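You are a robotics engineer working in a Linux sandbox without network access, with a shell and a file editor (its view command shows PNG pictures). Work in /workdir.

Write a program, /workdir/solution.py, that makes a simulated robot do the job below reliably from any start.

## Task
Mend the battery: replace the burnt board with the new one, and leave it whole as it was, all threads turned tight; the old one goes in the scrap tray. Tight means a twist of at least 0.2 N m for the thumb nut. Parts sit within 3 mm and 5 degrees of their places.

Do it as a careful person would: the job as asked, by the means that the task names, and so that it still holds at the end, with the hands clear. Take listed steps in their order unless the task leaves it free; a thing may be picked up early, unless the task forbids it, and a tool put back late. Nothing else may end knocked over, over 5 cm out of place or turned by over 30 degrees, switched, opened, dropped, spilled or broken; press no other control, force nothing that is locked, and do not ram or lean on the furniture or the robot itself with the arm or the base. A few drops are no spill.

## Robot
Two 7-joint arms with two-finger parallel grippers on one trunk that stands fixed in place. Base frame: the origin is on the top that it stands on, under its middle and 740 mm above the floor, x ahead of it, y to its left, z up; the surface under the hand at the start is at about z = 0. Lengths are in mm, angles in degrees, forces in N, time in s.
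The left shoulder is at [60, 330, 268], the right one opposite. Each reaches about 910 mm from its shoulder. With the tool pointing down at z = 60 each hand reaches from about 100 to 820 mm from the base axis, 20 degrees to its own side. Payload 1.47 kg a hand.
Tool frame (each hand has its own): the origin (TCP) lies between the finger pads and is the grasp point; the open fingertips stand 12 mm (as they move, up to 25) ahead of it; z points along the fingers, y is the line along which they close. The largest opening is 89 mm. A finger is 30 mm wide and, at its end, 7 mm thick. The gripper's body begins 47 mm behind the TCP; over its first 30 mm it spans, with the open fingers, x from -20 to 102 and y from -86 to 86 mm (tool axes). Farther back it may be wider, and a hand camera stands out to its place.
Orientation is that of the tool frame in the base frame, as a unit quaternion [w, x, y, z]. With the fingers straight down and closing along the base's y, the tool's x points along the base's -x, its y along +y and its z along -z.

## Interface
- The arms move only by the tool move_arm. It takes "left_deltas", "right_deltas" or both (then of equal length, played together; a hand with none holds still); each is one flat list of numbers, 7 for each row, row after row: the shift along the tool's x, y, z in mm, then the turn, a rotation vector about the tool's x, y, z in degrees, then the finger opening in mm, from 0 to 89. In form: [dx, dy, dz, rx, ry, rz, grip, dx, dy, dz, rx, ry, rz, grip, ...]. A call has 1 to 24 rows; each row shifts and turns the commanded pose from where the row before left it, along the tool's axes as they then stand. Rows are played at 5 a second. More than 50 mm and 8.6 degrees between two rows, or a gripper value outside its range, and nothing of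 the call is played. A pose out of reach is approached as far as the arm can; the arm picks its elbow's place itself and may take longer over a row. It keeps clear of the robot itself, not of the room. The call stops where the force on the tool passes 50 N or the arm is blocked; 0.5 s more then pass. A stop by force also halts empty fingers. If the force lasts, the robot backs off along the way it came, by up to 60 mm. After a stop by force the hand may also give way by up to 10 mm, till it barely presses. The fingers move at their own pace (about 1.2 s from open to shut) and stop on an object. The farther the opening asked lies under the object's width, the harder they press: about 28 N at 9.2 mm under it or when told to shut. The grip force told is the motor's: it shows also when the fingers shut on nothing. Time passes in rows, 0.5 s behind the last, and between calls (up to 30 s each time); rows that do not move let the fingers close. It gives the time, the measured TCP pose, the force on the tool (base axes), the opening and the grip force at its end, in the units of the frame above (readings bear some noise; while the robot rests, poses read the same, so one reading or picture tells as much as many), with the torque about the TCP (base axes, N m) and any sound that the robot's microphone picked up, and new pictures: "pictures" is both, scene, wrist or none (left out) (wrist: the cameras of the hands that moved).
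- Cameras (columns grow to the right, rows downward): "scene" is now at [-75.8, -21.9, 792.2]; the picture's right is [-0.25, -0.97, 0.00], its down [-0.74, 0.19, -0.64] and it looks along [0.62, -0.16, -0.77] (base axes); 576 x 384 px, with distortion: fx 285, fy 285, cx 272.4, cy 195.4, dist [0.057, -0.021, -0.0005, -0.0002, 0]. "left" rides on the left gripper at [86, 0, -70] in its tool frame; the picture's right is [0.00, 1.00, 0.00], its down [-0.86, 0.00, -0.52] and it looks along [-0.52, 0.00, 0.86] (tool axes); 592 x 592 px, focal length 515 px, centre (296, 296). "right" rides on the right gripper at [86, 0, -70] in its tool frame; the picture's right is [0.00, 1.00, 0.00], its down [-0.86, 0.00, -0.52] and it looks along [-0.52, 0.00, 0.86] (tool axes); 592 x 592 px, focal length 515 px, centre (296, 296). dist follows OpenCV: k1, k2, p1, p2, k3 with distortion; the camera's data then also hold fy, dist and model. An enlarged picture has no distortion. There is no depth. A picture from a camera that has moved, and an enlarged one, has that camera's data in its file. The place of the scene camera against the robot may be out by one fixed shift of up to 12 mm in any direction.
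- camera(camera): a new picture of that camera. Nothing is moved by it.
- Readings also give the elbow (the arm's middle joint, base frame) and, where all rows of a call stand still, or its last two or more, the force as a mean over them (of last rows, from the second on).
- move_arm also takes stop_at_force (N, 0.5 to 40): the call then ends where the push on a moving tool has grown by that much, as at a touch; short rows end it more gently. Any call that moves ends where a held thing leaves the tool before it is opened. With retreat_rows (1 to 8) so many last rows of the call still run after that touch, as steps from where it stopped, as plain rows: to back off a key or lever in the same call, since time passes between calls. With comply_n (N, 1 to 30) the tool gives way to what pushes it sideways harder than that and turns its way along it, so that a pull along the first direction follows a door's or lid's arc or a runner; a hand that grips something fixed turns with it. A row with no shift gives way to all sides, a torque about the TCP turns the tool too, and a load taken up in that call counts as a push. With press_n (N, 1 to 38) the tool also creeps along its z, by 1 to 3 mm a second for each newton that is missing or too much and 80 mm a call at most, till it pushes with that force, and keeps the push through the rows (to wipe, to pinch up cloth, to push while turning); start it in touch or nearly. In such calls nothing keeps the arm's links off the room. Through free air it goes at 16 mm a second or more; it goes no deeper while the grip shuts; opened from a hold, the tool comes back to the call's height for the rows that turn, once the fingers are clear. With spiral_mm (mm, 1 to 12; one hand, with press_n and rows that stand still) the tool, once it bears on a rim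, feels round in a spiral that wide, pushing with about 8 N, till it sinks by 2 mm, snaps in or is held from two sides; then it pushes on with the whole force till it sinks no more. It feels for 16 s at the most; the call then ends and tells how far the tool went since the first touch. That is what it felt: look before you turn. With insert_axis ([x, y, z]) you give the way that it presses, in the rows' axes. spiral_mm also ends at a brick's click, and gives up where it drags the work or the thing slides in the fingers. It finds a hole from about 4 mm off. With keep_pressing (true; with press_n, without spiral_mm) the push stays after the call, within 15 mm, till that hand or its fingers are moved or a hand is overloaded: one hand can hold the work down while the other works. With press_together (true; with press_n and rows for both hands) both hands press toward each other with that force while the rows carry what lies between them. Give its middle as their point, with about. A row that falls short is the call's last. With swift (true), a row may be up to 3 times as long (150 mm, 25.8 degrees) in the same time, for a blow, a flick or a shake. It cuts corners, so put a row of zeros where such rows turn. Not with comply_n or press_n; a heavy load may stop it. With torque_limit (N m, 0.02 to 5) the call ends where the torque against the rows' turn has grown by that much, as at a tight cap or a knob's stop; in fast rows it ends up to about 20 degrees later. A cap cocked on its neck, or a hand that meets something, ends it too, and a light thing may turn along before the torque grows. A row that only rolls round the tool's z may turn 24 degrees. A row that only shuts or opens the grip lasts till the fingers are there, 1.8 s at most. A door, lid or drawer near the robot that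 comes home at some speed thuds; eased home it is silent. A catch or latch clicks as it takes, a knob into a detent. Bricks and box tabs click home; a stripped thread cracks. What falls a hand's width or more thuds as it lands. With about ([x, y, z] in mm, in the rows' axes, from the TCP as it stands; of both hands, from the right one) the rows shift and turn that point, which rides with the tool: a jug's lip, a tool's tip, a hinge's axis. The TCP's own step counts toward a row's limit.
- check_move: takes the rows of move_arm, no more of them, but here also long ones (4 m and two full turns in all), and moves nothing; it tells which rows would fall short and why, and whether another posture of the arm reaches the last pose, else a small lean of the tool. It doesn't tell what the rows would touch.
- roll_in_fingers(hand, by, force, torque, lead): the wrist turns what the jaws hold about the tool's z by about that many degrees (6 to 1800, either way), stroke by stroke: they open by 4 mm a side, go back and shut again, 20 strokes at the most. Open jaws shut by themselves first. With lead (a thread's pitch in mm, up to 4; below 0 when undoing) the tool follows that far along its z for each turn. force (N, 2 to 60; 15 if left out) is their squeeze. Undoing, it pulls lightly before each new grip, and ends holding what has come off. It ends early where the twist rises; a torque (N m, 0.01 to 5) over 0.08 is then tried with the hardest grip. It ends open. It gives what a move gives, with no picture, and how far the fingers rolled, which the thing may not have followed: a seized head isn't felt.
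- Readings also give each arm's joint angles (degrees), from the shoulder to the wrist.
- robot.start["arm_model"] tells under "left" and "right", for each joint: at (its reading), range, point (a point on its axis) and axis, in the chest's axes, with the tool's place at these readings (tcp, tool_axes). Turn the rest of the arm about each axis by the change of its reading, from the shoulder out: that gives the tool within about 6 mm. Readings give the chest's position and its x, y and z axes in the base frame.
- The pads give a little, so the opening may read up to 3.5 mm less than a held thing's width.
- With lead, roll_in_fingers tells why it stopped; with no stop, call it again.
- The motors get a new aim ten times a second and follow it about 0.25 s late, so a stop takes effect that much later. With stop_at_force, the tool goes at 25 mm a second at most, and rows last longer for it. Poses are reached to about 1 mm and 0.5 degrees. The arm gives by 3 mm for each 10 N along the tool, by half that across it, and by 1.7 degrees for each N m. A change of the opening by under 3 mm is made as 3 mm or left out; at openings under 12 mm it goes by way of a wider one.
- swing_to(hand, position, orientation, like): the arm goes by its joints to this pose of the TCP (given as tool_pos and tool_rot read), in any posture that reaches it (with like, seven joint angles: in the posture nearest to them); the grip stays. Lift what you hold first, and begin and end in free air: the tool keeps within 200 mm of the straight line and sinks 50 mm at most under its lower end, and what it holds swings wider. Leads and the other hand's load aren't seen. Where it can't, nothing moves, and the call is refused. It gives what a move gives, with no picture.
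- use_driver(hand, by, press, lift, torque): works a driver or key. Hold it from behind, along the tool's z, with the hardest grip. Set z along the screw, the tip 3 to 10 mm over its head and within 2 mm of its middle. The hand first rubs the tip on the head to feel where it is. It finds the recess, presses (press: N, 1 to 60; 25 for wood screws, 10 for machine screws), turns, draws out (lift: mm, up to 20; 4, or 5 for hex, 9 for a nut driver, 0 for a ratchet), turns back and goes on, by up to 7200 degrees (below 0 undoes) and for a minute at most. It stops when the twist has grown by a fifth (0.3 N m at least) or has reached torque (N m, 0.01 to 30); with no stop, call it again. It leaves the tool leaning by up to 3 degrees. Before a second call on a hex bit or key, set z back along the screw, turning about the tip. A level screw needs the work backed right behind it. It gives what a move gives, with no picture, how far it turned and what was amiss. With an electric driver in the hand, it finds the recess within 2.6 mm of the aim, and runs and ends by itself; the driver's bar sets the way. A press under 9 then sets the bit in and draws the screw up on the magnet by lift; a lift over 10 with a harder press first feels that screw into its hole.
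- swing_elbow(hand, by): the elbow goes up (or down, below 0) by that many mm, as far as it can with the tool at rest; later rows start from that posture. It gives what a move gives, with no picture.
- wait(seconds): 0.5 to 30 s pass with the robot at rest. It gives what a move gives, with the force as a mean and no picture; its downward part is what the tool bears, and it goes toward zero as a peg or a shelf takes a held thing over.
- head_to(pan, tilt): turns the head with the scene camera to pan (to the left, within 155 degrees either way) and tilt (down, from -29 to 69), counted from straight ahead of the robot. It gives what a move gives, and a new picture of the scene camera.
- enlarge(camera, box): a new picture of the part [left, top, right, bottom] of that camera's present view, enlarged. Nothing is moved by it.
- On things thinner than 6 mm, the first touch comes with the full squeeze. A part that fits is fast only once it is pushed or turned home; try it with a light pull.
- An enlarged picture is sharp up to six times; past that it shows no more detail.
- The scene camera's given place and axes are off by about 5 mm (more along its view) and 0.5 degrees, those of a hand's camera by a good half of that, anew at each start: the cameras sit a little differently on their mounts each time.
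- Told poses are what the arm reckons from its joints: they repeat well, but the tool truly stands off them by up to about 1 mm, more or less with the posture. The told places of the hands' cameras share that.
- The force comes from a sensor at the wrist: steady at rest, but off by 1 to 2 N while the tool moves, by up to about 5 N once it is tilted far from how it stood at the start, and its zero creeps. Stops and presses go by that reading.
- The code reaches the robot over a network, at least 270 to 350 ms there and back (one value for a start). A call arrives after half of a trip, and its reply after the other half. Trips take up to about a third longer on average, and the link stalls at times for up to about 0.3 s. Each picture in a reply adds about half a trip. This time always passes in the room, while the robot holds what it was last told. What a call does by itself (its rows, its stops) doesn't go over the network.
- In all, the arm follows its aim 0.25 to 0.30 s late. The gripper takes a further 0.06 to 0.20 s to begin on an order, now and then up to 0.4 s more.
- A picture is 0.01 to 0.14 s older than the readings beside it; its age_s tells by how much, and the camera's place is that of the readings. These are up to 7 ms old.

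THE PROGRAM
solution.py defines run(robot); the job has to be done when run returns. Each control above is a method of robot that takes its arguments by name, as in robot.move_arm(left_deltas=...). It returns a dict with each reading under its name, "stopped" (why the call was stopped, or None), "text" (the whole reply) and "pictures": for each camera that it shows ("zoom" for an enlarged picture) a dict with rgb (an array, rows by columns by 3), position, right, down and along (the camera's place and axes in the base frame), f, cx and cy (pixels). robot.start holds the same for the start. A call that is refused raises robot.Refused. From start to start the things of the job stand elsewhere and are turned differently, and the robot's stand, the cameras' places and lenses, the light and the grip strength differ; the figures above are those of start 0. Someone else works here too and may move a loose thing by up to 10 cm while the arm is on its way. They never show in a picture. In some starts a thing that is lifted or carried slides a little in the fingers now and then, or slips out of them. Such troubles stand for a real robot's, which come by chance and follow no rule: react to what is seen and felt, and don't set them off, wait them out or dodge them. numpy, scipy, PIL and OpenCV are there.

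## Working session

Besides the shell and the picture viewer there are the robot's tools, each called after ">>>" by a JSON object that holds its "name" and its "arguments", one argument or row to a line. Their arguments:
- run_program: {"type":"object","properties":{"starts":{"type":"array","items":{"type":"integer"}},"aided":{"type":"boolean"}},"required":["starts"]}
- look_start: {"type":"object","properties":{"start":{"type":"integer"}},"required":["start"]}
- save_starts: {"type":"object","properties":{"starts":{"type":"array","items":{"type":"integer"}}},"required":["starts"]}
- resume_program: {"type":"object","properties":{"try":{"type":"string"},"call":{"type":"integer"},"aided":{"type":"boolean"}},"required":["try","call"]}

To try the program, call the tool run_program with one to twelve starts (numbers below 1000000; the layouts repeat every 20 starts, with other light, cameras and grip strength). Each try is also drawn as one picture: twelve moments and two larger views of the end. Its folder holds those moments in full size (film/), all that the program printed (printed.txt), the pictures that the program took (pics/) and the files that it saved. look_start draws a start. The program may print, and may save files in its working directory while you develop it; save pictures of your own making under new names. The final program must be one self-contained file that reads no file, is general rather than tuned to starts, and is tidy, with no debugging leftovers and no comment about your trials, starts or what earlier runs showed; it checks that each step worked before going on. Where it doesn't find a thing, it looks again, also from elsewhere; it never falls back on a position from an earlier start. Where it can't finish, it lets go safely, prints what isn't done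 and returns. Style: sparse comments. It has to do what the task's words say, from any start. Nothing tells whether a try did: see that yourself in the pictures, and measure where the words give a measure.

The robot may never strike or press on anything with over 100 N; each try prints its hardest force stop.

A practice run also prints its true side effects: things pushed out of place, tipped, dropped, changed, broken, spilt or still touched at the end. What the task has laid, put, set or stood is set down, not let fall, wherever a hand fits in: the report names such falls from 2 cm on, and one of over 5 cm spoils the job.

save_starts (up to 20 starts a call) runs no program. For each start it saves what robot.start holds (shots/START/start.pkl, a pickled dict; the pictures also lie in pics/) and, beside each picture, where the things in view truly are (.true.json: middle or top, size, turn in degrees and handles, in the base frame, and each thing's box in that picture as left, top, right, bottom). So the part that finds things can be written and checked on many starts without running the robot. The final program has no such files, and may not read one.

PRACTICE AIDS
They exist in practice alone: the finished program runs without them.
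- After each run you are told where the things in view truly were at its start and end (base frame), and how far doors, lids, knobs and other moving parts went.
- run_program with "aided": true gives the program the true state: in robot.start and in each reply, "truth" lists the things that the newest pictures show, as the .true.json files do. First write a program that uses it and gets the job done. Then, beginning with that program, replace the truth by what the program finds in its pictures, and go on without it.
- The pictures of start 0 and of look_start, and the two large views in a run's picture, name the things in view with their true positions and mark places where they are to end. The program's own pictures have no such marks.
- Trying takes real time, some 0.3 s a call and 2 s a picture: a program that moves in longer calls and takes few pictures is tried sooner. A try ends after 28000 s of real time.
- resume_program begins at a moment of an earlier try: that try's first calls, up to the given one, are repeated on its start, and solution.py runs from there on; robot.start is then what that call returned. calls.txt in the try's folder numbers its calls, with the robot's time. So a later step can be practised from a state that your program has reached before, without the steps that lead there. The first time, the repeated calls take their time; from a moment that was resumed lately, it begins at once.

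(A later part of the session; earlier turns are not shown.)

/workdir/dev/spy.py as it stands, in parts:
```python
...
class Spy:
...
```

```bash
cd /workdir && cat dev/e_bench.py; cat dev/odd.sh dev/brief.sh
```

```text
# ---------------------------------------------------------------- the bench and what is on it

class Grip(namedtuple("Grip", "cost pose width opening tipped", defaults=[None])):
    """A tool pose in a thing's frame. To turn a fallen thing over, it is set down in the pose `tipped`."""

    @property
    def release(self):
        return self if self.tipped is None else self._replace(pose=self.tipped, tipped=None)


def nut_grip(cost, T, release_lean=None):
    return Grip(cost, T, 25.2, 36.0, None if release_lean is None else grip_pose(0, 1.0, release_lean))


NUT_GRIPS = [nut_grip(0, grip_pose(turn, 2.5)) for turn in range(0, 360, 30)]
HATCH_GRIPS = [Grip(0, grip_pose(turn, 6), 11.9, 28.0) for turn in (0, 180)]
SPARE_HATCH_GRIPS = [Grip(cost + lean / 15, grip_pose(turn + half, height, lean), width, width + 10)
                     for turn, height, width, cost in ((0, 6, 11.9, 0), (0, 12, 11.9, 1), (90, 6, 49.8, 1))
                     for half in (0, 180) for lean in (0, 20, 40)]
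BOARD_GRIPS = [Grip(max(lean / 15, -lean / 8) + cost, grip_pose(turn, 4, lean), width, width + 7)
               for turn, width, cost in ((0, 18.0, 0), (180, 18.0, 0), (90, 29.0, 2), (270, 29.0, 2))
               for lean in (0, -15, 15, -25, 25, 35, 45)]


@cache
def hand(opening):
    """Points on the gripper's linkage, its camera and the wrist, in the tool's frame."""
    sides = np.array((-1, 1))
    return np.vstack([lattice((-20, 20), sides * (20 + opening / 2), [-25]),
                      lattice((-20, 20), sides * (36 + 0.44 * opening), [-36]),
                      lattice((-20, 20), sides * (53 + 0.37 * opening), (-47, -77)),
                      lattice((50, 75, 102), (-35, 0, 35), (-47, -80, -110))]
                     + [circle(0, 0, 48, z, 8)[0] for z in range(-77, -300, -40)])


FINGERS = lattice((-FINGER_HALF, FINGER_HALF), (-60, -30, 0, 30, 60), [TIP])
CELL = 10.0
GROUND = lattice(np.arange(-300, 1200, CELL), np.arange(-900, 900, CELL), [0]).reshape(150, 180, 3)


def on_ground(values, points):
    return ndimage.map_coordinates(np.float32(values), np.moveaxis((points - GROUND[0, 0])[..., :2] / CELL, -1, 0), order=1)


# A lie is one way in which a thing can rest. Its grips take a thing to its place, or, if it has fallen
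# over, tip it a step toward the first lie. The spare grips only fetch it out of a tight corner.
Lie = namedtuple("Lie", "shape grips held_shape spare_grips", defaults=[(), None, ()])
LEANING_GRIPS = [nut_grip(lean / 15, grip_pose(turn, 2, lean)) for turn in range(0, 360, 30) for lean in (20, 40)]
NUT_LIES = (
    Lie(NUT, NUT_GRIPS, HELD_NUT, NUT_GRIPS + LEANING_GRIPS),
    Lie(UPTURNED_NUT, [nut_grip(0, grip_pose(turn, 1.8, 57, -2.4), -25) for turn in range(0, 360, 30)],
        spare_grips=NUT_GRIPS + LEANING_GRIPS),
    Lie(STANDING_NUT, [nut_grip(0, grip_pose(0, 2, 35), -20), nut_grip(0.5, grip_pose(180, 4, 0, 5), 50),
                       nut_grip(1, grip_pose(180, 2.5, -20, 3), 30)],
        spare_grips=[Grip(abs(lean) / 20, pose(2 * X) @ grip_pose(turn, 3, lean), width, width + 11)
                     for turn, width in ((0, 25.2), (180, 25.2), (90, 14.5), (270, 14.5))
                     for lean in (0, -20, 20, 40)]),
)


class Thing:
    """Something on the bench. Its bulk is made up of blocks, each given as x, length, width and height."""

    def __init__(self, name, size, *lies, blocks=None):
        self.name, self.lies, self.lie = name, lies, lies[0]
        self.half = np.array(size) / 2
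        self.blocks = np.array(blocks or [(0, *size)])
        self.hull = lattice(np.linspace(-1, 1, 5), (-1, 0, 1), (0, 2)) * self.half
        self.pose = None
        self.fitters = []  # the arms that may handle it in the pack
        self.failures = []  # tool poses at which it wasn't got

    @property
    def shape(self):
        return self.lie.shape

    @property
    def fallen(self):
        return self.lie is not self.lies[0]

    def distance(self, points):
        halves = self.blocks[:, 1:] / 2
        excess = abs(apply(inv(self.pose), points)[..., None, :] - self.blocks[:, :1] * X - halves * Z) - halves
        return (norm(np.maximum(excess, 0)) + np.minimum(excess.max(-1), 0)).min(-1)

    def adopt(self, T, lie=None):
        """Take a measured pose; of the poses that look alike, the one nearest to the last."""
        self.lie = lie or self.lies[0]
        symmetry = self.shape.symmetry
        if not symmetry:
            T = T @ pose(turn=(0, 0, -yaw_of(T)))
        elif self.pose is not None:
            T = T @ pose(turn=(0, 0, round(wrap(yaw_of(self.pose) - yaw_of(T)) / symmetry) * symmetry))
        self.pose = T


class Leaflet(Thing):
    def __init__(self, *args):
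        super().__init__(*args)
        self.hull[:, 1] = np.maximum(self.hull[:, 1], self.hull[:, 2] * LEAFLET_SLOPE - self.half[1])

    def distance(self, points):
        x, y, z = np.moveaxis(apply(inv(self.pose), points), -1, 0)
        front = (z * LEAFLET_SLOPE - self.half[1] - y) / np.hypot(1, LEAFLET_SLOPE)
        return np.max([front, abs(x) - self.half[0], y - self.half[1], z - 2 * self.half[2]], axis=0) - 10


class Goal(namedtuple("Goal", "cost base local")):
    """A place for a thing, in the frame of its base; without a base it is on the bench."""

    @property
    def pose(self):
        return self.base.pose @ self.local if self.base else self.local


class Bench:
    def __init__(self, arms):
        self.arms = arms
        self.pack = Thing("pack", (262, 92, STUD_TOP), Lie(CLOSED_PACK), blocks=[
            (0, 262, 92, PACK_TOP), (BAY_X, 160, 24, STUD_TOP), (0, 280, 116, 26), (0, 316, 114, 8)])
        self.tray = Thing("scrap tray", (160, 110, 30), Lie(TRAY))
        self.leaflet = Leaflet("leaflet", (420, 193, 265), Lie(LEAFLET))
        self.hatch = Thing("hatch", (170, 76, 21), Lie(HATCH, HATCH_GRIPS, HATCH, SPARE_HATCH_GRIPS),
                           blocks=[(0, 170, 76, 4), (0, 54, 20, 21)])
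        self.nuts = [Thing("thumb nut", (26, 26, 15), *NUT_LIES) for _ in STUDS_X]
        self.studs = dict(zip(self.nuts, STUDS_X))
        self.old = Thing("burnt board", (96, 52, 16), Lie(BURNT_BOARD, BOARD_GRIPS, BOARD))
        self.new = Thing("new board", (96, 52, 16), Lie(NEW_BOARD, BOARD_GRIPS, BOARD))
        self.plates = [self.hatch, self.old, self.new]
        self.things = [self.pack, self.tray, self.leaflet] + self.plates + self.nuts
        self.free = np.zeros(GROUND.shape[:2], bool)
        self.extent = ~self.free
        self.back = np.inf
        self.headroom = 12.0  # kept when crossing over things; it grows with each bump

    def map(self, views):
        """Note the bare mat, its extent, and its back edge, where the bench's frame stands."""
        self.free |= evidence(views, "green", GROUND) > 0.8
        parts = ndimage.label(ndimage.binary_opening(self.free))[0]
        mat = np.isin(parts, parts[(self.pack.distance(GROUND) < 120) & (parts > 0)])
        outline = cv2.convexHull(np.int32(np.argwhere(mat.T)))
        self.extent = ndimage.binary_dilation(cv2.fillConvexPoly(np.uint8(mat), outline, 1), iterations=4)
        self.back = apply(inv(self.pack.pose), GROUND[mat])[:, 1].max()

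    def could_hold(self, thing, points):
        return (on_ground(self.extent, points) > 0.5) & (self.to_robot(points) > thing.half[1] - 40)

    def likely_yaws(self, thing):
        """The leaflet faces the front of the bench; other things may lie any way round."""
        return (yaw_of(self.pack.pose) - 50, yaw_of(self.pack.pose) + 50) if thing is self.leaflet else None

    def to_back(self, points):
        return self.back - apply(inv(self.pack.pose), points)[..., 1]

    def to_things(self, points, without=None):
        return np.min([t.distance(points) for t in self.things if t is not without and t.pose is not None], axis=0)

    def to_robot(self, points):
        posts = [np.zeros(2)] + [arm.shoulder[:2] for arm in self.arms]
        return np.min([norm(points[..., :2] - post) - 65 for post in posts], axis=0)

    def room(self, points, without=None):
        return min(points[..., 2].min(), self.to_things(points, without).min(), self.to_back(points).min())

    def over_pack(self, points):
        return (abs(apply(inv(self.pack.pose), points)[..., :2]) < (135, 50)).all(-1)

    def has_level(self, z, points):
        if z == BOARD_SEAT:
            return (abs(apply(inv(self.pack.pose @ pose(BAY_X * X)), points)[..., :2]) < (55, 32)).all(-1)
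        return self.over_pack(points) == (z > BOARD_SEAT)

    def level_under(self, thing):
        """Height of the surface that a thing lies on."""
        if self.over_pack(thing.pose[:3, 3]):
            return min((BOARD_SEAT, PACK_TOP, HATCH_TOP, STUD_TOP), key=lambda level: abs(level - thing.pose[2, 3]))
        in_tray = thing is not self.tray and self.tray.distance(at_height(thing.pose, 15)[:3, 3]) < -5
        return TRAY_FLOOR if in_tray else 0.0

    def levels(self, thing):
        """Heights at which a thing may have come to rest."""
        return [0.0] + [BOARD_SEAT] * (thing in self.plates) + [PACK_TOP + 2, STUD_TOP] * bool(thing.lie.grips)

    def on_stud(self, thing):
        x, y, _ = apply(inv(self.pack.pose), thing.pose[:3, 3])
        return not thing.fallen and np.hypot(x - self.studs.get(thing, np.inf), y) < 4

    def lies_aside(self, thing):
        points = apply(thing.pose, thing.hull)
        return (not thing.fallen and points[:, 2].max() < 2 * thing.half[2] + 2
                and self.to_things(points, thing).min() > 20)

    def unmistakable(self, thing, view):
        """The view without the other things that show this one's colours."""
        if thing in self.nuts:
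            view = view.without_label(apply(self.pack.pose, LABEL))
            boards = [board for board in (self.old, self.new) if not self.over_pack(board.pose[:3, 3])]
            others = self.nuts + boards + [self.leaflet]
        else:
            others = {self.old: [self.new], self.new: [self.old], self.hatch: [self.leaflet]}.get(thing, [])
        for other in others:
            if other is not thing and other.pose is not None:
                view = view.behind(apply(other.pose, other.hull))
        return view

    def spots(self, thing, count=400):
        """Bare places on the mat for a thing; the roomy ones near the pack cost least."""
        spare = np.min([self.to_things(GROUND + 5 * Z, thing), self.to_robot(GROUND) - 10,
                        CELL * ndimage.distance_transform_edt(self.free) + 5], axis=0)
        cells = GROUND[::2, ::2][spare[::2, ::2] > thing.half[1] + 15]
        found, wanted = [], 100 if thing.fallen else 50
        for yaw in yaw_of(self.pack.pose) + np.arange(0, 360, 30 if thing.shape.symmetry else 90):
            least = on_ground(spare, cells[:, None] + apply(flat(0, 0, 0, yaw), thing.hull)).min(1)
            costs = norm(cells - self.pack.pose[:3, 3]) / 150 + np.maximum(0, wanted - least) / 25
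            found += [(cost, p, yaw) for cost, p in zip(costs[least > 15], cells[least > 15])]
        return [Goal(cost, None, flat(*p, yaw)) for cost, p, yaw in sorted(found, key=by_cost)[:count]]

    def occupied(self, thing, T, view):
        points = apply(T, lattice(np.linspace(-1, 1, 9), np.linspace(-1, 1, 5), [0]) * (thing.half + 10))
        return (evidence([view], "green", points) < -0.5).sum() > 4

    def block(self, T):
        self.free &= norm(GROUND - T[:3, 3]) > 30

    def strain(self, arm, T, thing=None, opening=AJAR):
        """How awkward a tool pose is for the arm; infinite where it is out of the question."""
        stretch, roll = arm.stretch(T), abs(arm.roll(T))
        if not REACH[0] < stretch < REACH[1] or roll > 168:
            return np.inf
        body = apply(T, hand(opening))
        room = self.room(body, thing)
        to_mast = norm(np.linspace(arm.shoulder, backed(T, WRIST_BACK)[:3, 3], 20)[:, :2]).min()
        if room < 3 or to_mast < 70:
            return np.inf
        return (max(0, 190 - stretch, stretch - 610) + max(0, roll - 130) + 2 * max(0, 25 - room)
                + max(0, 30 - self.to_robot(body).min()) + max(0, 130 - to_mast)) / 15

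    def cramp(self, thing, grip):
        """How likely the open fingers are to land on something next to the thing."""
        T = thing.pose @ grip.pose
        fingers = apply(T, lattice((-FINGER_HALF, FINGER_HALF), np.outer((-1, 1), np.add((0, 10), grip.opening / 2)).ravel(),
                                   (0, TIP)))
        gaps = [other.distance(fingers).min() for other in self.things
                if other is not thing and other.pose is not None and other.distance(thing.pose[:3, 3] + Z) > 0]
        return max(0, 5 - min(gaps)) + 4 * sum(sum(apart(T, failure)) < 20 for failure in thing.failures)

    def routes(self, arm, start, roll, goal, load=None, grip=None):
        """Ways from start to goal that keep the hand and its load off everything known, the lowest first."""
        body = np.vstack([hand(WIDE), FINGERS] + ([apply(inv(grip.pose), load.hull)] if load else []))
        margin = min(20, *[self.room(apply(T, body), load) - 1 for T in (start, goal)])
        least = min(REACH[0], arm.stretch(start) - 5)
        low, high = sorted((start[2, 3], goal[2, 3]))
        for z in sorted({max(low, z) for z in (min(high, 150), 150, 210, 270, 350, high)}):
            above = [at_height(T, max(z, T[2, 3])) for T in (start, goal)]
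            for bend in (0.5, 0, 1):
                stations = [above[0]] + arm.sweep(above[0], roll, above[1], bend) + [goal]
                poses = through(start, stations) or [goal]
                points = np.array([apply(T, body) for T in poses])
                crossing = np.array([apply(T, body) for T in through(above[0], stations[1:-1], 20) or [goal]])
                if (all(least < arm.stretch(T) < REACH[1] for T in poses) and self.room(points, load) > margin
                        and self.room(crossing, load) > self.headroom
                        and (not load or self.to_robot(points[:, -len(load.hull):]).min() > 5)):
                    yield stations


#!/bin/bash
# odd.sh run-prefix... : only the unusual lines
for r in "$@"; do for d in /workdir/runs/$r*; do echo "=== $(basename $d) $(tail -1 $d/calls.txt)"; /workdir/dev/brief.sh $(basename $d)/ 2>/dev/null | awk '
/ check [LR] /{c++; next}
/ way /{next}
/ seen /{ for(i=1;i<=NF;i++) if ($i ~ /^[01]\.[0-9][0-9]$/) { if ($i < 0.8 || $NF != 0) print; break }; next}
/ pack \(/{ if ($NF < 0.7 && $NF > 0) print; next}
/ in hand /{ n=split($0,a,"]"); split(a[3],b," "); if (b[1] < 0.8 || b[2] > 1) print; next}
/ put .*height/{ if ($NF > 1.5 || $NF < -1.5) print; next}
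/ nut \[/{ if ($NF > 79 || $0 !~ /\[0\. 0\. 0\.\]/) print; next}
/ spot /{ for(i=1;i<=NF;i++) if ($i ~ /^-?[01]\.[0-9][0-9]$/) { if ($i < 0.65) print; break }; next}
/ == | back | twists| strokes 10| seated| calibrated/{next}
{print} END{print "failed checks:", c+0}' | cut -c1-200; done; done
#!/bin/bash
# brief.sh run [from-step-regex] : decisions, failed checks and unexpected stops, each with the last call number
awk '/^#/{n=$1} /^#[0-9]+ check . ok/{next} /^#[0-9]+ check/{print substr($0,1,170); next} /^#/{ if ($0 ~ /stopped|REFUSED|heard|sound|left the/ && $0 !~ /TOUCH|torque_limit/) print substr($0,1,330); next} /^      T/{next} /^   sight/{next} /^    ~|^  File|^Traceback|^$/{next} {print n, substr($0,1,200)}' $(ls -d /workdir/runs/${1%/}$([[ $1 == */ ]] || echo "*") | head -1)/log.txt | tr -s ' ' | sed -n "/${2:-.}/,\$p"
```

```bash
cd /workdir && ls runs | tail -24; dev/odd.sh 027 | head -150
```

```text
024_start118
025_start100
025_start107
025_start111
026_start101
026_start103
026_start105
026_start107
026_start108
026_start109
026_start110
026_start113
027_start114
027_start115
027_start116
027_start117
027_start119
027_start127
027_start131
027_start137
027_start144
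027_start152
027_start158
027_start161
=== 027_start114 366 802.2 s move_arm
#87 in hand thumb nut [ 0.56 -0.06 0.62] [-0.27 0.66 0. ] 0.82 6 (280.6 281.0 69.7|90.2 0.3)
#157 MISSING new board
#182 put new board [0. 0. 0.] height 5.74
#266 turns 6.01
#294 move_ R {'stop_at_force': 12} t658 n5 g13.2 p[280.4,280.7,47.4] yaw59.7 tilt0.1 q[59,47,15,78,-13,55,17] F[-0.1,-0.2,-0.3] Mz0.00 gap12.7/0 stopped in row 5 (right hand): the held thing left the 
#294 MISSING thumb nut
#342 turns 6.01
#364 closed 0.83
failed checks: 0
=== 027_start115 363 750.5 s move_arm
#216 in hand hatch [-0.15 0.14 -0.22] [-0. -0.27 0.07] 0.69 6 (259.4 -72.2 138.0|-89.8 0.1)
#221 put hatch [0. 0. 0.] height 10.48
#223 in hand hatch [-0.41 0.18 0.02] [-0.3 0.07 -0.11] 0.69 6 (259.5 -72.1 98.3|-89.9 0.3)
#276 turns 5.97
#338 turns 6.02
#361 closed 0.83
failed checks: 31
=== 027_start116 464 959.9 s move_arm
#70 move_ R t220 n24 g13.0 p[634.2,-90.0,150.7] yaw50.4 tilt0.1 q[35,34,-17,83,10,63,-34] F[0.0,0.5,-0.7] Mz0.00 gap13.1/0 stopped in row 14 (right hand): the held thing left the tool; the commanded p
#70 MISSING thumb nut
#74 seen thumb nut 0.85 (511.5 -157.1 -0.0|127.1 0.0) 2
#77 seen thumb nut 0.85 (508.5 -159.7 0.0|128.2 0.0) 2
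#84 MISSING thumb nut
#88 seen thumb nut 0.89 (508.5 -159.2 -0.0|128.5 0.0) 2
#91 seen thumb nut 0.87 (508.5 -159.4 -0.0|127.8 0.0) 2
#98 MISSING thumb nut
#102 seen thumb nut 0.91 (508.4 -159.0 -0.0|128.6 0.0) 2
#106 seen thumb nut 0.56 (508.8 -159.4 -0.1|125.7 0.0) 2
#113 MISSING thumb nut
#117 seen thumb nut 0.87 (508.9 -159.0 0.0|127.4 0.0) 2
#120 seen thumb nut 0.85 (508.3 -159.6 0.1|128.4 0.0) 2
#140 seen thumb nut 0.85 (639.5 -256.9 0.1|-0.7 0.0) 2
#144 seen thumb nut 0.87 (639.6 -256.9 0.1|-0.3 0.0) 2
#208 put burnt board [0. 0. 0.] height 26.26
#215 put burnt board [0. 0. 0.] height 26.09
#311 MISSING hatch
#379 turns 6.01
#412 in hand thumb nut [ 0.35 -0.22 0.18] [ 0.47 1.01 -0. ] 0.74 6 (639.7 -39.1 147.4|146.5 1.0)
#440 turns 6.01
#462 closed 0.94
failed checks: 0
=== 027_start117 399 804.8 s move_arm
#1 spot scrap tray 0.16 (652.0 -280.0 0.0|175.7 0.0)
#174 MISSING new board
#240 pack (260.4 -139.0 0.0|-89.9 0.0) 0.10
#286 nut [0. 0. 0.] height 80.24
#317 turns 6.02
#347 in hand thumb nut [ 0.73 -0.1 0.78] [ 0.13 -0.25 0. ] 0.81 6 (261.5 -238.4 148.6|49.4 0.6)
#375 turns 6.03
#397 closed 0.96
failed checks: 44
=== 027_start119 369 789.5 s move_arm
#112 move_ R t283 n15 g0.0 p[319.0,-87.6,152.4] yaw91.9 tilt0.3 q[46,-16,-3,147,-1,49,-48] F[0.2,-0.3,-0.1] Mz0.00 gap0.0/21 stopped in row 5 (right hand): the held thing left the tool; the commanded 
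#112 MISSING hatch
#181 MISSING new board
#281 turns 6.00
#345 turns 6.01
#367 closed 0.90
failed checks: 0
=== 027_start127 356 788.5 s move_arm
#1 spot scrap tray 0.42 (212.0 -360.0 0.0|91.7 0.0)
#15 spot scrap tray 0.46 (212.0 -360.0 0.0|91.7 0.0)
#269 turns 6.02
#301 in hand thumb nut [-0.04 -0.51 -0.42] [-0.13 -0.5 -0. ] 0.81 6 (260.3 -189.9 146.4|51.2 0.7)
#332 turns 6.02
#354 closed 0.96
failed checks: 0
=== 027_start131 545 972.0 s move_arm
#1 spot pack 0.61 (259.0 268.3 0.0|-95.3 0.0)
#98 move_ R t271 n2 g13.0 p[260.9,161.7,156.4] yaw-172.1 tilt0.1 q[10,34,68,107,-35,63,-96] F[-0.3,0.1,-0.5] Mz-0.02 gap12.5/0 stopped in row 2 (right hand): the held thing left the tool; the commande
#118 in hand thumb nut [-1.08 0.71 4.08] [-0.04 0.76 0. ] 0.62 6 (299.4 -38.9 74.9|0.5 0.7)
#123 put thumb nut [0. 0. 0.] height 2.36
#176 seen new board 0.74 (164.5 460.4 0.4|-36.3 1.7) 0
#197 seen new board 0.73 (259.8 230.7 50.0|-89.5 0.0) 0
#295 in hand thumb nut [-0.25 0.23 -0.92] [ 0.05 0.51 -0. ] 0.69 6 (321.5 42.0 68.8|0.1 0.7)
#404 in hand thumb nut [-0.72 0.6 -1. ] [ 0.62 0.51 -0.01] 0.68 6 (321.4 42.7 69.0|-0.3 1.0)
#482 in hand thumb nut [-0.45 0.25 0.36] [ 0.73 1.53 -0.01] 0.68 6 (321.4 41.6 70.6|-0.4 1.8)
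#543 step()
#543 self.carry(nut, goals, partial(self.start_thread, x))
#543 raise Trouble(f"the {thing.name} doesn't stay in the fingers or doesn't go to its place")
#543 <run_path>.Trouble: the thumb nut doesn't stay in the fingers or doesn't go to its place
failed checks: 48
=== 027_start137 409 819.2 s move_arm
#1 spot scrap tray 0.16 (652.0 -176.0 0.0|7.6 0.0)
#15 spot scrap tray 0.46 (164.0 -464.0 0.0|76.4 0.0)
#167 move_ L t362 n22 g0.0 p[399.3,200.9,177.6] yaw0.0 tilt0.0 q[71,-25,-47,142,-22,57,39] F[-0.1,-0.3,0.1] Mz0.02 gap0.0/23 heard: thud / stopped in row 19 (left hand): the held thing left the tool; 
#167 MISSING hatch
#296 nut [0. 0. 0.] height 79.06
#320 turns 6.07
#354 in hand thumb nut [-0.48 -0.11 -1.06] [-0.02 -0.51 -0. ] 0.82 6 (258.7 -239.0 146.8|79.1 0.3)
#385 turns 6.05
#407 closed 0.94
failed checks: 50
=== 027_start144 99 329.6 s move_arm
#97 step()
#97 self.unscrew(nut, x)
#97 raise Trouble("a thumb nut doesn't come off")
#97 <run_path>.Trouble: a thumb nut doesn't come off
failed checks: 0
=== 027_start152 332 754.5 s move_arm
#63 in hand thumb nut [-0.04 -0.44 0.77] [ 0.04 -0.12 0. ] 0.79 6 (379.4 79.1 70.7|0.3 0.2)
#130 seen burnt board 0.79 (259.5 -70.2 50.2|-90.1 0.0) 0
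#243 turns 6.04
#308 turns 6.00
#330 closed 0.94
failed checks: 0
=== 027_start158 368 770.9 s move_arm
#1 spot new board 0.40 (684.3 156.0 0.0|76.4 0.0)
#77 in hand thumb nut [-0.94 -0.07 1.69] [-0.26 0.85 0.01] 0.58 6 (259.6 -79.6 70.6|0.0 0.8)
#167 MISSING new board
#264 turns 6.02
#344 turns 6.05
#366 closed 0.90
failed checks: 16
=== 027_start161 363 781.7 s move_arm
#199 put hatch [0. 0. 0.] height 6.84
#201 in hand hatch [ 0.01 0.13 -7.13] [-0.12 0.13 0.03] 0.88 2 (158.5 -20.3 91.1|-89.5 0.5)
#258 turns 5.99
#339 turns 6.01
#361 closed 0.97
failed checks: 4
```

```bash
cd /workdir && awk '/^#(6[5-9]|7[0-9]|8[0-4]) /{p=1} /^#85 /{p=0} p' runs/027_start144/log.txt | cut -c1-300
```

```text
#65 move_ R  t165 n2 g13.0 p[398.9,-100.2,45.0] yaw-89.9 tilt0.3 q[-4,10,37,141,-13,30,134] F[0.0,-0.1,-0.2] Mz0.00 gap25.2/22 
      T (thumbn,[399,-99,22],-136,0)
#66 move_ R {'stop_at_force': 4} t168 n12 g13.0 p[398.9,-100.2,30.1] yaw-90.0 tilt0.3 q[-2,13,35,141,-17,28,136] F[0.3,0.1,0.2] Mz0.01 gap25.2/22 stopped in row 12 (right hand): TOUCH
      T (thumbn,[399,-99,8],-136,0)
   put thumb nut [0. 0. 0.] height 0.06
#67 move_ R  t170 n1 g36.0 p[398.8,-100.2,30.1] yaw-89.9 tilt0.3 q[-2,13,35,141,-17,28,136] F[0.0,0.2,0.1] Mz0.00 gap35.7/0 
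#68 move_ R  t171 n3 g36.0 p[399.0,-100.1,99.6] yaw-90.0 tilt0.2 q[-6,0,40,139,-1,40,124] F[0.0,-0.1,0.4] Mz0.01 gap35.7/0 
#69 move_ R  t172 n1 g60.0 p[399.2,-100.1,99.8] yaw-90.0 tilt0.2 q[-6,0,40,139,0,40,124] F[0.0,-0.2,0.4] Mz0.01 gap59.5/0 
#70 move_ R {'pictures': 'wrist'} t174 n1 g60.0 p[399.2,-100.1,99.8] yaw-90.0 tilt0.2 q[-6,0,40,139,0,40,124] F[-0.1,-0.1,0.5] Mz0.00 gap59.5/0 
   sight thumb nut 0 (398.8 -101.5 0.0|0.0 0.0) (399.2 -100.4 0.1|-0.0 0.0) 0.90 1.00
   sight thumb nut 0 (398.8 -101.5 0.0|0.0 0.0) (399.2 -103.7 4.7|0.0 3.0) 0.98 1.00
   sight thumb nut 1 (398.8 -101.5 0.0|0.0 0.0) (399.2 -100.4 0.0|-0.0 0.0) 0.47 1.00
   sight thumb nut 1 (398.8 -101.5 0.0|0.0 0.0) (399.2 -102.7 8.6|0.0 7.7) 0.84 1.00
   sight thumb nut 2 (392.8 -104.5 0.0|-25.0 0.0) (395.9 -99.3 -0.1|-31.0 0.0) 0.24 0.72
   sight thumb nut 2 (392.8 -104.5 0.0|-25.0 0.0) (395.9 -100.1 0.1|-34.4 3.7) 0.22 0.82
   seen thumb nut 0.90 (399.2 -100.4 0.1|-0.0 0.0) 0
== take off a thumb nut
#71 check R ok
#72 move_ R  t177 n9 g60.0 p[261.7,-90.8,174.7] yaw-69.5 tilt0.2 q[12,-33,35,151,22,59,100] F[0.2,-0.1,0.3] Mz0.01 gap59.5/0 
#73 check R ok
#74 move_ R {'pictures': 'wrist'} t179 n1 g60.0 p[261.6,-90.7,174.6] yaw-69.5 tilt0.2 q[12,-33,35,151,22,59,100] F[0.1,0.0,0.4] Mz0.00 gap59.5/0 
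   pack (261.1 8.5 -0.0|-90.0 0.0) 0.98
#75 move_ R  t180 n3 g36.0 p[261.5,-91.0,120.6] yaw-69.0 tilt0.2 q[11,-26,39,156,23,47,100] F[0.0,0.1,0.1] Mz0.01 gap35.7/0 
#76 move_ R {'stop_at_force': 8} t182 n6 g36.0 p[261.2,-91.4,98.9] yaw-69.0 tilt0.2 q[10,-22,41,158,23,41,101] F[0.1,0.3,0.6] Mz0.01 gap35.7/0 
#77 move_ R  t186 n12 g0.0 p[261.3,-91.0,98.2] yaw169.7 tilt0.3 q[49,-17,0,159,0,38,-119] F[2.3,5.4,-5.4] Mz-0.10 gap25.8/22 
      T (service,[261,-21,78],-90,0) (thumbn,[260,-91,79],-163,0)
#78 move_ R  t193 n24 g0.0 p[261.4,-90.9,99.8] yaw169.9 tilt0.2 q[49,-17,0,158,0,39,-120] F[2.6,3.2,-4.7] Mz-0.07 gap25.8/22 
      T (scooter,[260,10,44],-90,0) (thumbn,[260,-90,79],-163,0)
#79 move_ R  t200 n24 g13.0 p[261.6,-91.0,100.5] yaw169.7 tilt0.3 q[49,-18,0,158,0,39,-120] F[2.6,2.7,-4.7] Mz-0.09 gap25.8/22 
#80 move_ R  t207 n24 g13.0 p[262.0,-90.8,101.1] yaw169.7 tilt0.2 q[49,-18,0,158,0,39,-119] F[0.7,3.1,-3.5] Mz-0.08 gap25.8/22 
#81 move_ R  t214 n24 g13.0 p[261.6,-90.8,102.2] yaw169.9 tilt0.3 q[50,-18,0,158,0,39,-119] F[1.6,2.8,-4.0] Mz-0.08 gap25.8/22 
      T (thumbn,[260,-90,79],-162,0)
#82 move_ R  t221 n24 g13.0 p[261.4,-90.8,102.4] yaw170.0 tilt0.3 q[49,-18,0,158,0,39,-120] F[1.4,2.5,-3.7] Mz-0.10 gap25.8/22 
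#83 move_ R  t228 n24 g13.0 p[261.4,-90.8,103.0] yaw169.8 tilt0.3 q[50,-18,0,158,0,39,-119] F[2.8,3.0,-4.6] Mz-0.09 gap25.8/21 
#84 move_ R  t235 n24 g13.0 p[261.7,-91.0,104.0] yaw169.9 tilt0.3 q[50,-18,0,158,0,39,-119] F[3.1,1.6,-4.9] Mz-0.10 gap25.8/22 
```

```bash
cd /workdir && awk '/^#(2[4-9]|3[0-9]|4[0-9]) /{p=1} /^#50 /{p=0} p' runs/027_start144/log.txt | cut -c1-220; echo; awk '/^#(8[5-9]|9[0-9]) /{p=1} p' runs/027_start144/log.txt | cut -c1-220 | head -30; ls runs/027_start144 runs/027_start144/* | head -60
```

```text
#24 move_ R  t47 n22 g89.0 p[260.0,1.4,239.4] yaw168.9 tilt0.1 q[19,-20,35,131,12,65,-120] F[0.0,0.2,0.0] Mz0.00 gap88.7/0 
#25 move_ R {'pictures': 'wrist'} t48 n1 g89.0 p[260.3,1.0,239.6] yaw168.9 tilt0.1 q[19,-20,35,131,12,65,-120] F[0.0,0.2,-0.1] Mz0.01 gap88.7/0 
#26 check R ok
#27 move_ R  t50 n5 g89.0 p[260.3,61.5,179.7] yaw167.8 tilt0.1 q[18,-3,43,128,2,54,-107] F[-0.1,0.2,0.2] Mz0.00 gap88.7/0 
#28 move_ R {'pictures': 'wrist'} t51 n1 g89.0 p[260.4,61.1,179.8] yaw167.7 tilt0.1 q[18,-3,43,128,2,54,-107] F[-0.1,0.1,0.3] Mz0.01 gap88.7/0 
#29 check R ok
#30 move_ R  t56 n13 g89.0 p[260.3,-99.2,179.5] yaw84.2 tilt0.3 q[9,-37,37,151,24,61,-56] F[0.1,0.2,0.1] Mz0.01 gap88.7/0 
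#31 move_ R {'pictures': 'wrist'} t57 n1 g89.0 p[260.2,-99.0,179.5] yaw84.3 tilt0.2 q[9,-37,37,151,24,61,-56] F[0.1,0.2,0.1] Mz0.01 gap88.7/0 
#32 swing R {'by': 300} t58 n0 g p[260.2,-99.2,179.3] yaw84.3 tilt0.2 q[24,-32,23,152,14,58,-47] F[0.1,0.1,0.0] Mz0.00 gap88.7/0 right hand out of reach, approached as far as the arm can: row 1
#33 check R ok
#34 move_ R  t62 n10 g89.0 p[260.2,41.3,179.9] yaw26.6 tilt0.3 q[11,-9,49,131,8,54,28] F[-0.2,0.1,0.1] Mz0.00 gap88.7/0 
#35 move_ R {'pictures': 'wrist'} t63 n1 g89.0 p[260.3,41.0,179.8] yaw26.6 tilt0.3 q[11,-9,49,131,8,54,28] F[-0.1,0.0,0.2] Mz0.00 gap88.7/0 
#36 check R ok
#37 move_ R  t67 n13 g89.0 p[260.3,-79.6,179.5] yaw-53.7 tilt0.2 q[3,-36,44,149,28,62,81] F[-0.2,0.0,0.2] Mz0.00 gap88.7/0 
#38 move_ R {'pictures': 'wrist'} t68 n1 g89.0 p[260.2,-79.1,179.6] yaw-53.7 tilt0.2 q[3,-36,44,148,28,62,81] F[0.0,0.1,0.0] Mz0.00 gap88.7/0 
   calibrated right (260.9 9.1 0.1|-89.9 0.0) 0.96 [-0.23  1.27  6.61] [0.32 0.15 0.06]
== take off a thumb nut
#39 swing R {'by': 300} t70 n0 g p[260.1,-79.0,179.9] yaw-53.7 tilt0.2 q[31,-27,19,150,10,56,96] F[0.2,0.3,0.1] Mz0.00 gap88.7/0 right hand out of reach, approached as far as the arm can: row 1
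#40 check R ok
#41 move_ R  t72 n5 g60.0 p[261.3,49.7,174.6] yaw-57.2 tilt0.3 q[30,-4,31,130,3,53,116] F[0.1,0.2,0.2] Mz0.00 gap59.8/0 
#42 check R ok
#43 move_ R {'pictures': 'wrist'} t74 n1 g60.0 p[261.4,49.2,174.6] yaw-57.2 tilt0.3 q[30,-4,31,130,3,53,116] F[-0.2,0.0,0.0] Mz0.01 gap59.8/0 
   pack (261.1 9.0 -0.1|-90.0 0.0) 0.96
#44 move_ R  t76 n3 g36.0 p[261.3,49.4,120.3] yaw-57.2 tilt0.1 q[30,1,31,134,-1,44,120] F[0.1,0.0,0.1] Mz0.00 gap36.0/0 
#45 move_ R {'stop_at_force': 8} t78 n6 g36.0 p[261.9,49.1,98.6] yaw-57.2 tilt0.1 q[30,4,31,135,-4,40,122] F[-0.1,0.0,0.3] Mz0.01 gap36.0/0 
#46 move_ R  t82 n12 g0.0 p[258.5,49.4,98.5] yaw-177.5 tilt0.3 q[16,5,45,135,-5,40,-115] F[-4.5,1.0,-4.9] Mz-0.01 gap25.2/22 
      T (thumbn,[260,50,80],136,0)
#47 move_ R  t88 n24 g0.0 p[259.2,49.2,99.7] yaw-177.5 tilt0.3 q[18,5,43,135,-5,40,-116] F[-4.4,3.0,-3.3] Mz-0.01 gap25.2/22 
      T (scooter,[260,9,44],-90,0) (service,[260,-21,79],-90,0) (thumbn,[260,-91,79],-90,0) (thumbn,[260,49,81],16,0)
#48 move_ R  t95 n24 g13.0 p[260.3,49.3,100.7] yaw-177.8 tilt0.1 q[20,4,41,135,-4,40,-116] F[-3.5,0.7,-3.4] Mz0.00 gap25.2/22 
      T (thumbn,[260,49,81],-104,0)
#49 move_ R  t102 n24 g13.0 p[260.3,49.2,101.1] yaw-177.8 tilt0.4 q[22,4,40,135,-4,40,-117] F[-3.5,1.3,-3.3] Mz-0.01 gap25.2/22 
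      T (thumbn,[260,49,82],135,0)

#85 move_ R  t242 n24 g13.0 p[261.3,-90.9,104.6] yaw169.8 tilt0.1 q[50,-18,0,158,0,40,-119] F[0.8,3.1,-3.8] Mz-0.08 gap25.8/22 
      T (thumbn,[260,-90,79],-161,0)
#86 move_ R  t248 n24 g13.0 p[261.6,-90.8,105.2] yaw169.8 tilt0.2 q[49,-18,0,158,0,40,-119] F[3.4,2.1,-5.1] Mz-0.08 gap25.8/22 
#87 move_ R  t256 n24 g13.0 p[261.2,-90.8,105.6] yaw169.8 tilt0.1 q[50,-18,0,158,0,40,-119] F[1.0,1.8,-4.5] Mz-0.03 gap25.8/22 
      T (scooter,[260,9,44],-90,0) (thumbn,[260,-91,79],-161,0)
#88 move_ R  t262 n24 g13.0 p[261.3,-90.8,105.5] yaw169.6 tilt0.2 q[50,-18,0,158,0,40,-119] F[0.7,2.3,-4.0] Mz-0.05 gap25.8/22 
#89 move_ R  t270 n24 g13.0 p[261.6,-90.9,105.6] yaw169.7 tilt0.2 q[51,-18,-1,158,0,40,-119] F[1.8,2.5,-4.1] Mz-0.11 gap25.8/22 
#90 move_ R  t277 n24 g13.0 p[261.8,-90.8,105.9] yaw169.9 tilt0.2 q[51,-18,-1,158,0,40,-119] F[0.8,2.5,-3.5] Mz-0.13 gap25.8/22 
      T (thumbn,[260,-91,79],-160,0)
#91 move_ R  t284 n24 g13.0 p[261.8,-90.9,105.7] yaw169.9 tilt0.1 q[51,-18,-1,158,0,40,-119] F[0.9,2.9,-4.2] Mz-0.11 gap25.8/22 
#92 move_ R  t291 n24 g13.0 p[261.6,-90.8,105.7] yaw169.7 tilt0.2 q[51,-18,-1,158,0,40,-119] F[0.1,2.6,-4.8] Mz-0.11 gap25.8/22 
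#93 move_ R  t298 n24 g13.0 p[261.8,-90.9,105.7] yaw169.9 tilt0.1 q[51,-18,-1,158,0,40,-119] F[3.1,1.7,-4.9] Mz-0.11 gap25.8/22 
      T (service,[260,-21,78],-90,0)
#94 move_ R  t305 n24 g13.0 p[261.5,-90.9,105.7] yaw169.8 tilt0.2 q[51,-18,-1,158,0,40,-119] F[0.8,2.4,-4.7] Mz-0.07 gap25.8/22 
      T (thumbn,[260,-91,79],-159,0)
#95 move_ R  t312 n24 g13.0 p[261.5,-90.9,105.6] yaw169.8 tilt0.0 q[51,-18,-1,158,0,40,-119] F[1.6,2.3,-4.9] Mz-0.08 gap25.8/22 
#96 move_ R  t319 n24 g13.0 p[261.6,-90.9,105.9] yaw169.7 tilt0.2 q[51,-18,-1,158,0,40,-119] F[1.2,1.7,-4.4] Mz-0.09 gap25.8/22 
#97 move_ R  t326 n24 g13.0 p[261.7,-91.0,105.8] yaw169.8 tilt0.1 q[51,-18,-1,158,0,40,-119] F[1.1,2.3,-4.7] Mz-0.10 gap25.8/22 
Traceback (most recent call last):
  File "solution.py", line 1636, in run
    step()
    ~~~~^^
  File "solution.py", line 1500, in remove_nut
    self.unscrew(nut, x)
    ~~~~~~~~~~~~^^^^^^^^
  File "solution.py", line 1495, in unscrew
    raise Trouble("a thumb nut doesn't come off")
<run_path>.Trouble: a thumb nut doesn't come off

#98 move_ R  t328 n1 g32.8 p[261.8,-90.9,105.9] yaw169.8 tilt0.1 q[51,-18,-1,158,0,40,-119] F[-0.1,0.1,0.4] Mz0.00 gap33.3/0 
runs/027_start144/calls.txt
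runs/027_start144/film.png
runs/027_start144/log.txt
runs/027_start144/printed.txt
runs/027_start144/solution.py

runs/027_start144:
calls.txt
film
film.png
log.txt
pics
printed.txt
solution.py

runs/027_start144/film:
00_0s.png
01_15s.png
02_33s.png
03_58s.png
04_78s.png
05_102s.png
06_123s.png
07_153s.png
08_180s.png
09_235s.png
10_277s.png
11_330s.png

runs/027_start144/pics:
000_left.json
000_left.png
000_right.json
000_right.png
000_scene.json
000_scene.png
001_scene.json
001_scene.png
008_left.json
008_left.png
012_left.json
012_left.png
016_left.json
016_left.png
020_left.json
020_left.png
023_left.json
023_left.png
032_right.json
032_right.png
035_right.json
035_right.png
039_right.json
039_right.png
044_right.json
044_right.png
048_right.json
048_right.png
054_right.json
054_right.png
```

```bash
cd /workdir && sed -n 70,82p runs/027_start144/calls.txt | cut -c1-300; cat dev/p9.py; grep -h twists runs/027_start1{14,19,37}/log.txt
```

```text
70 173.6 s move_arm
71 174.4 s check_move
72 177.1 s move_arm
73 177.6 s check_move
74 178.7 s move_arm
75 180.4 s move_arm
76 182.5 s move_arm
77 186.2 s move_arm
78 193.2 s move_arm
79 200.1 s move_arm
80 207.2 s move_arm
81 214.1 s move_arm
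82 221.1 s move_arm

def run(robot):
    robot = Spy(robot)
    L, R = Arm(robot, "left"), Arm(robot, "right")
    def tr(A, T, z=150):
        H = at_height(T, max(z, T[2,3]))
        A.play(A.sweep(A.aim, A.present_roll(), H, 0.5) + line(H, T) + [T])
    def roll(**k):
        R.read(robot.roll_in_fingers(hand="right", **k)); R.aim = R.tool; R.opening = R.gap; robot.camera(camera="right")
    tr(L, L.posed([330, 450, 380], 0), 380)
    R.opening = 38
    xy = [t["centre"][:2] for t in robot.truth if t["name"] == "thumb nut"]; xy.sort(key=lambda p: p[1]); xy = xy[0]
    at = lambda z, roll, dx=0: R.posed([xy[0] + dx, xy[1], z], roll)
    tr(R, at(98, 30))
    R.fingers(0)
    for k in range(10): R.spin(-2)
    R.spin(-40); R.fingers(35); R.go(at(98, -30))
    roll(by=120, force=60, torque=0.35, lead=1)
    roll(by=60, force=60, torque=0.6)
    R.go(at(98, 30)); R.fingers(0)
    for k in range(8): R.spin(-2)
    R.spin(-60); R.fingers(35)
    roll(by=-90, force=60, torque=0.6, lead=-1)
    R.go(raised(R.aim, 40))
   twists [0.14 0.08 0.13 0.25 0.3  0.24 0.22 0.18 0.12 0.07 0.12 0.31 0.27 0.2 ]
   twists [0.02 0.07 0.11 0.16 0.12 0.06 0.09 0.16 0.25 0.3  0.33 0.25 0.19 0.16]
   twists [0.11 0.04 0.08 0.24 0.29 0.21 0.17 0.15 0.08 0.01 0.11 0.29 0.23 0.22]
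   twists [ 0.13  0.07  0.11  0.21  0.37  0.24  0.2   0.16  0.11 -0.06  0.14  0.27  0.16  0.24]
   twists [0.11 0.11 0.07 0.12 0.25 0.3  0.24 0.22 0.18 0.08 0.07 0.12 0.26 0.26]
   twists [0.17 0.09 0.07 0.09 0.19 0.34 0.26 0.22 0.13 0.12 0.06 0.15 0.3  0.27]
```

View /workdir/runs/027_start144/film.png

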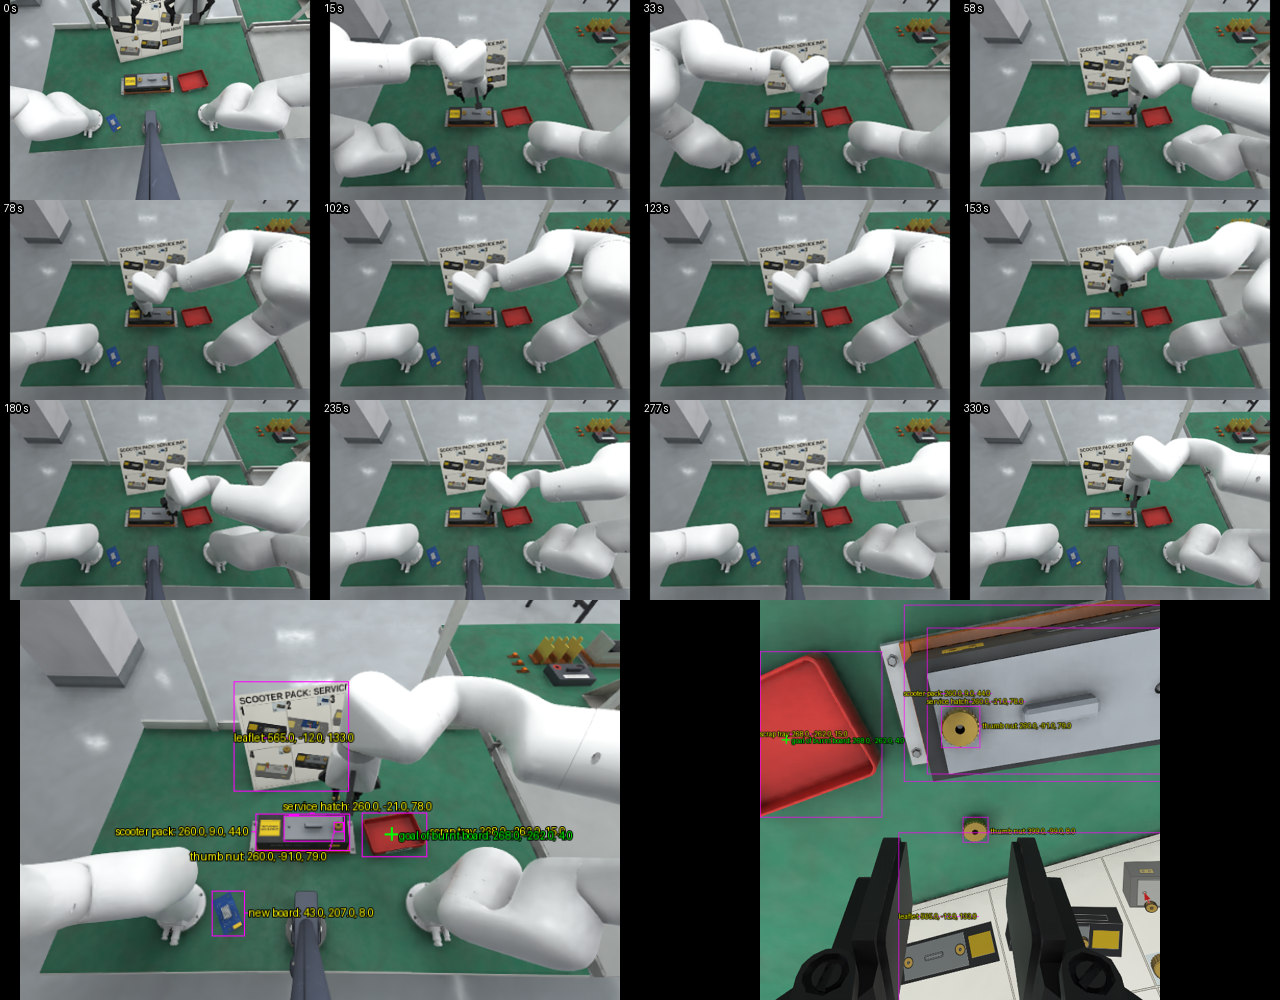

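```bash
cd /workdir && cat > dev/p10.py <<'EOF'

def run(robot):
    robot = Spy(robot)
    def mv(rows, **k): return robot.move_arm(right_deltas=[float(v) for r in rows for v in r], **k)
    Z0 = [0, 0, 0, 0, 0, 0]
    mv([Z0 + [0]] + [[0, 0, 0, 0, 0, -23.9, 0]] * 10 + [[0, 0, -2.6, 0, 0, 0, 0]])
    mv([[0, 0, 2.6, 0, 0, 0, 0]])
    mv([Z0 + [36]] + [[0, 0, 0, 0, 0, 23.9, 36]] * 5)
    mv([Z0 + [0]])
    for k in range(12): mv([[0, 0, 0, 0, 0, -2, 0]])
    mv([Z0 + [36]])
    robot.roll_in_fingers(hand="right", by=-90, force=60, torque=2.0, lead=-1)
    robot.roll_in_fingers(hand="right", by=-90, force=60, torque=2.0, lead=-1)
EOF
cat dev/a_geom.py dev/spy.py dev/p10.py > solution.py; cat dev/a_geom.py
```

```text
"""Replace the burnt board of the scooter pack and close the pack again."""
import contextlib
import copy
import itertools
from collections import namedtuple
from functools import cache, partial
from operator import itemgetter

import cv2
import numpy as np
from scipy import ndimage
from scipy.optimize import least_squares
from scipy.spatial.transform import Rotation

X, Y, Z = np.eye(3)
by_cost = itemgetter(0)


class Trouble(Exception):
    """A step cannot be finished."""


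class Bump(Trouble):
    """An arm has met something in what was thought to be free air."""


class Missing(Trouble):
    """A thing is not where it was thought to be."""

    def __init__(self, thing):
        super().__init__(f"the {thing.name} is not to be found")
        self.thing = thing


# ---------------------------------------------------------------- geometry

def pose(p=(0, 0, 0), turn=(0, 0, 0)):
    """Rigid transform from a shift in mm and a rotation vector in degrees."""
    T = np.eye(4)
    T[:3, :3] = Rotation.from_rotvec(np.array(turn, float), degrees=True).as_matrix()
    T[:3, 3] = p
    return T


def flat(x, y, z, yaw):
    return pose((x, y, z), (0, 0, yaw))


def inv(T):
    return np.linalg.inv(T)


def apply(T, points):
    return np.asarray(points) @ T[:3, :3].T + T[:3, 3]


def raised(T, dz):
    return pose((0, 0, dz)) @ T


def backed(T, distance):
    return T @ pose((0, 0, -distance))


def at_height(T, z):
    return raised(T, z - T[2, 3])


def turn_of(T):
    return Rotation.from_matrix(T[:3, :3]).as_rotvec(degrees=True)


def yaw_of(T):
    return np.degrees(np.arctan2(T[1, 0], T[0, 0]))


def tilt_of(T):
    return np.degrees(np.arccos(min(1.0, abs(T[2, 2]))))


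def wrap(angle):
    return (angle + 180) % 360 - 180


def norm(v):
    return np.linalg.norm(v, axis=-1)


def unit(v):
    return v / norm(v)[..., None]


def apart(A, B):
    """Distance and angle between two poses."""
    D = inv(A) @ B
    return norm(D[:3, 3]), norm(turn_of(D))


def line(A, B, step=40.0, turn=8.0):
    """Poses on the straight way from A (left out) to B."""
    spin = turn_of(inv(A) @ B)
    n = int(max(1, np.ceil(norm(B[:3, 3] - A[:3, 3]) / step), np.ceil(norm(spin) / turn)))
    poses = []
    for t in np.arange(1, n + 1) / n:
        T = A @ pose(turn=spin * t)
        T[:3, 3] = A[:3, 3] + t * (B[:3, 3] - A[:3, 3])
        poses.append(T)
    return poses


def through(start, stations, step=40.0):
    return [T for A, B in zip([start] + stations, stations) if max(apart(A, B)) > 0.01 for T in line(A, B, step)]


def nearest(poses, T):
    return min(poses, key=lambda other: norm(other[:3, 3] - T[:3, 3]))


def lattice(xs, ys, zs):
    return np.array(list(itertools.product(xs, ys, zs)), float)
```

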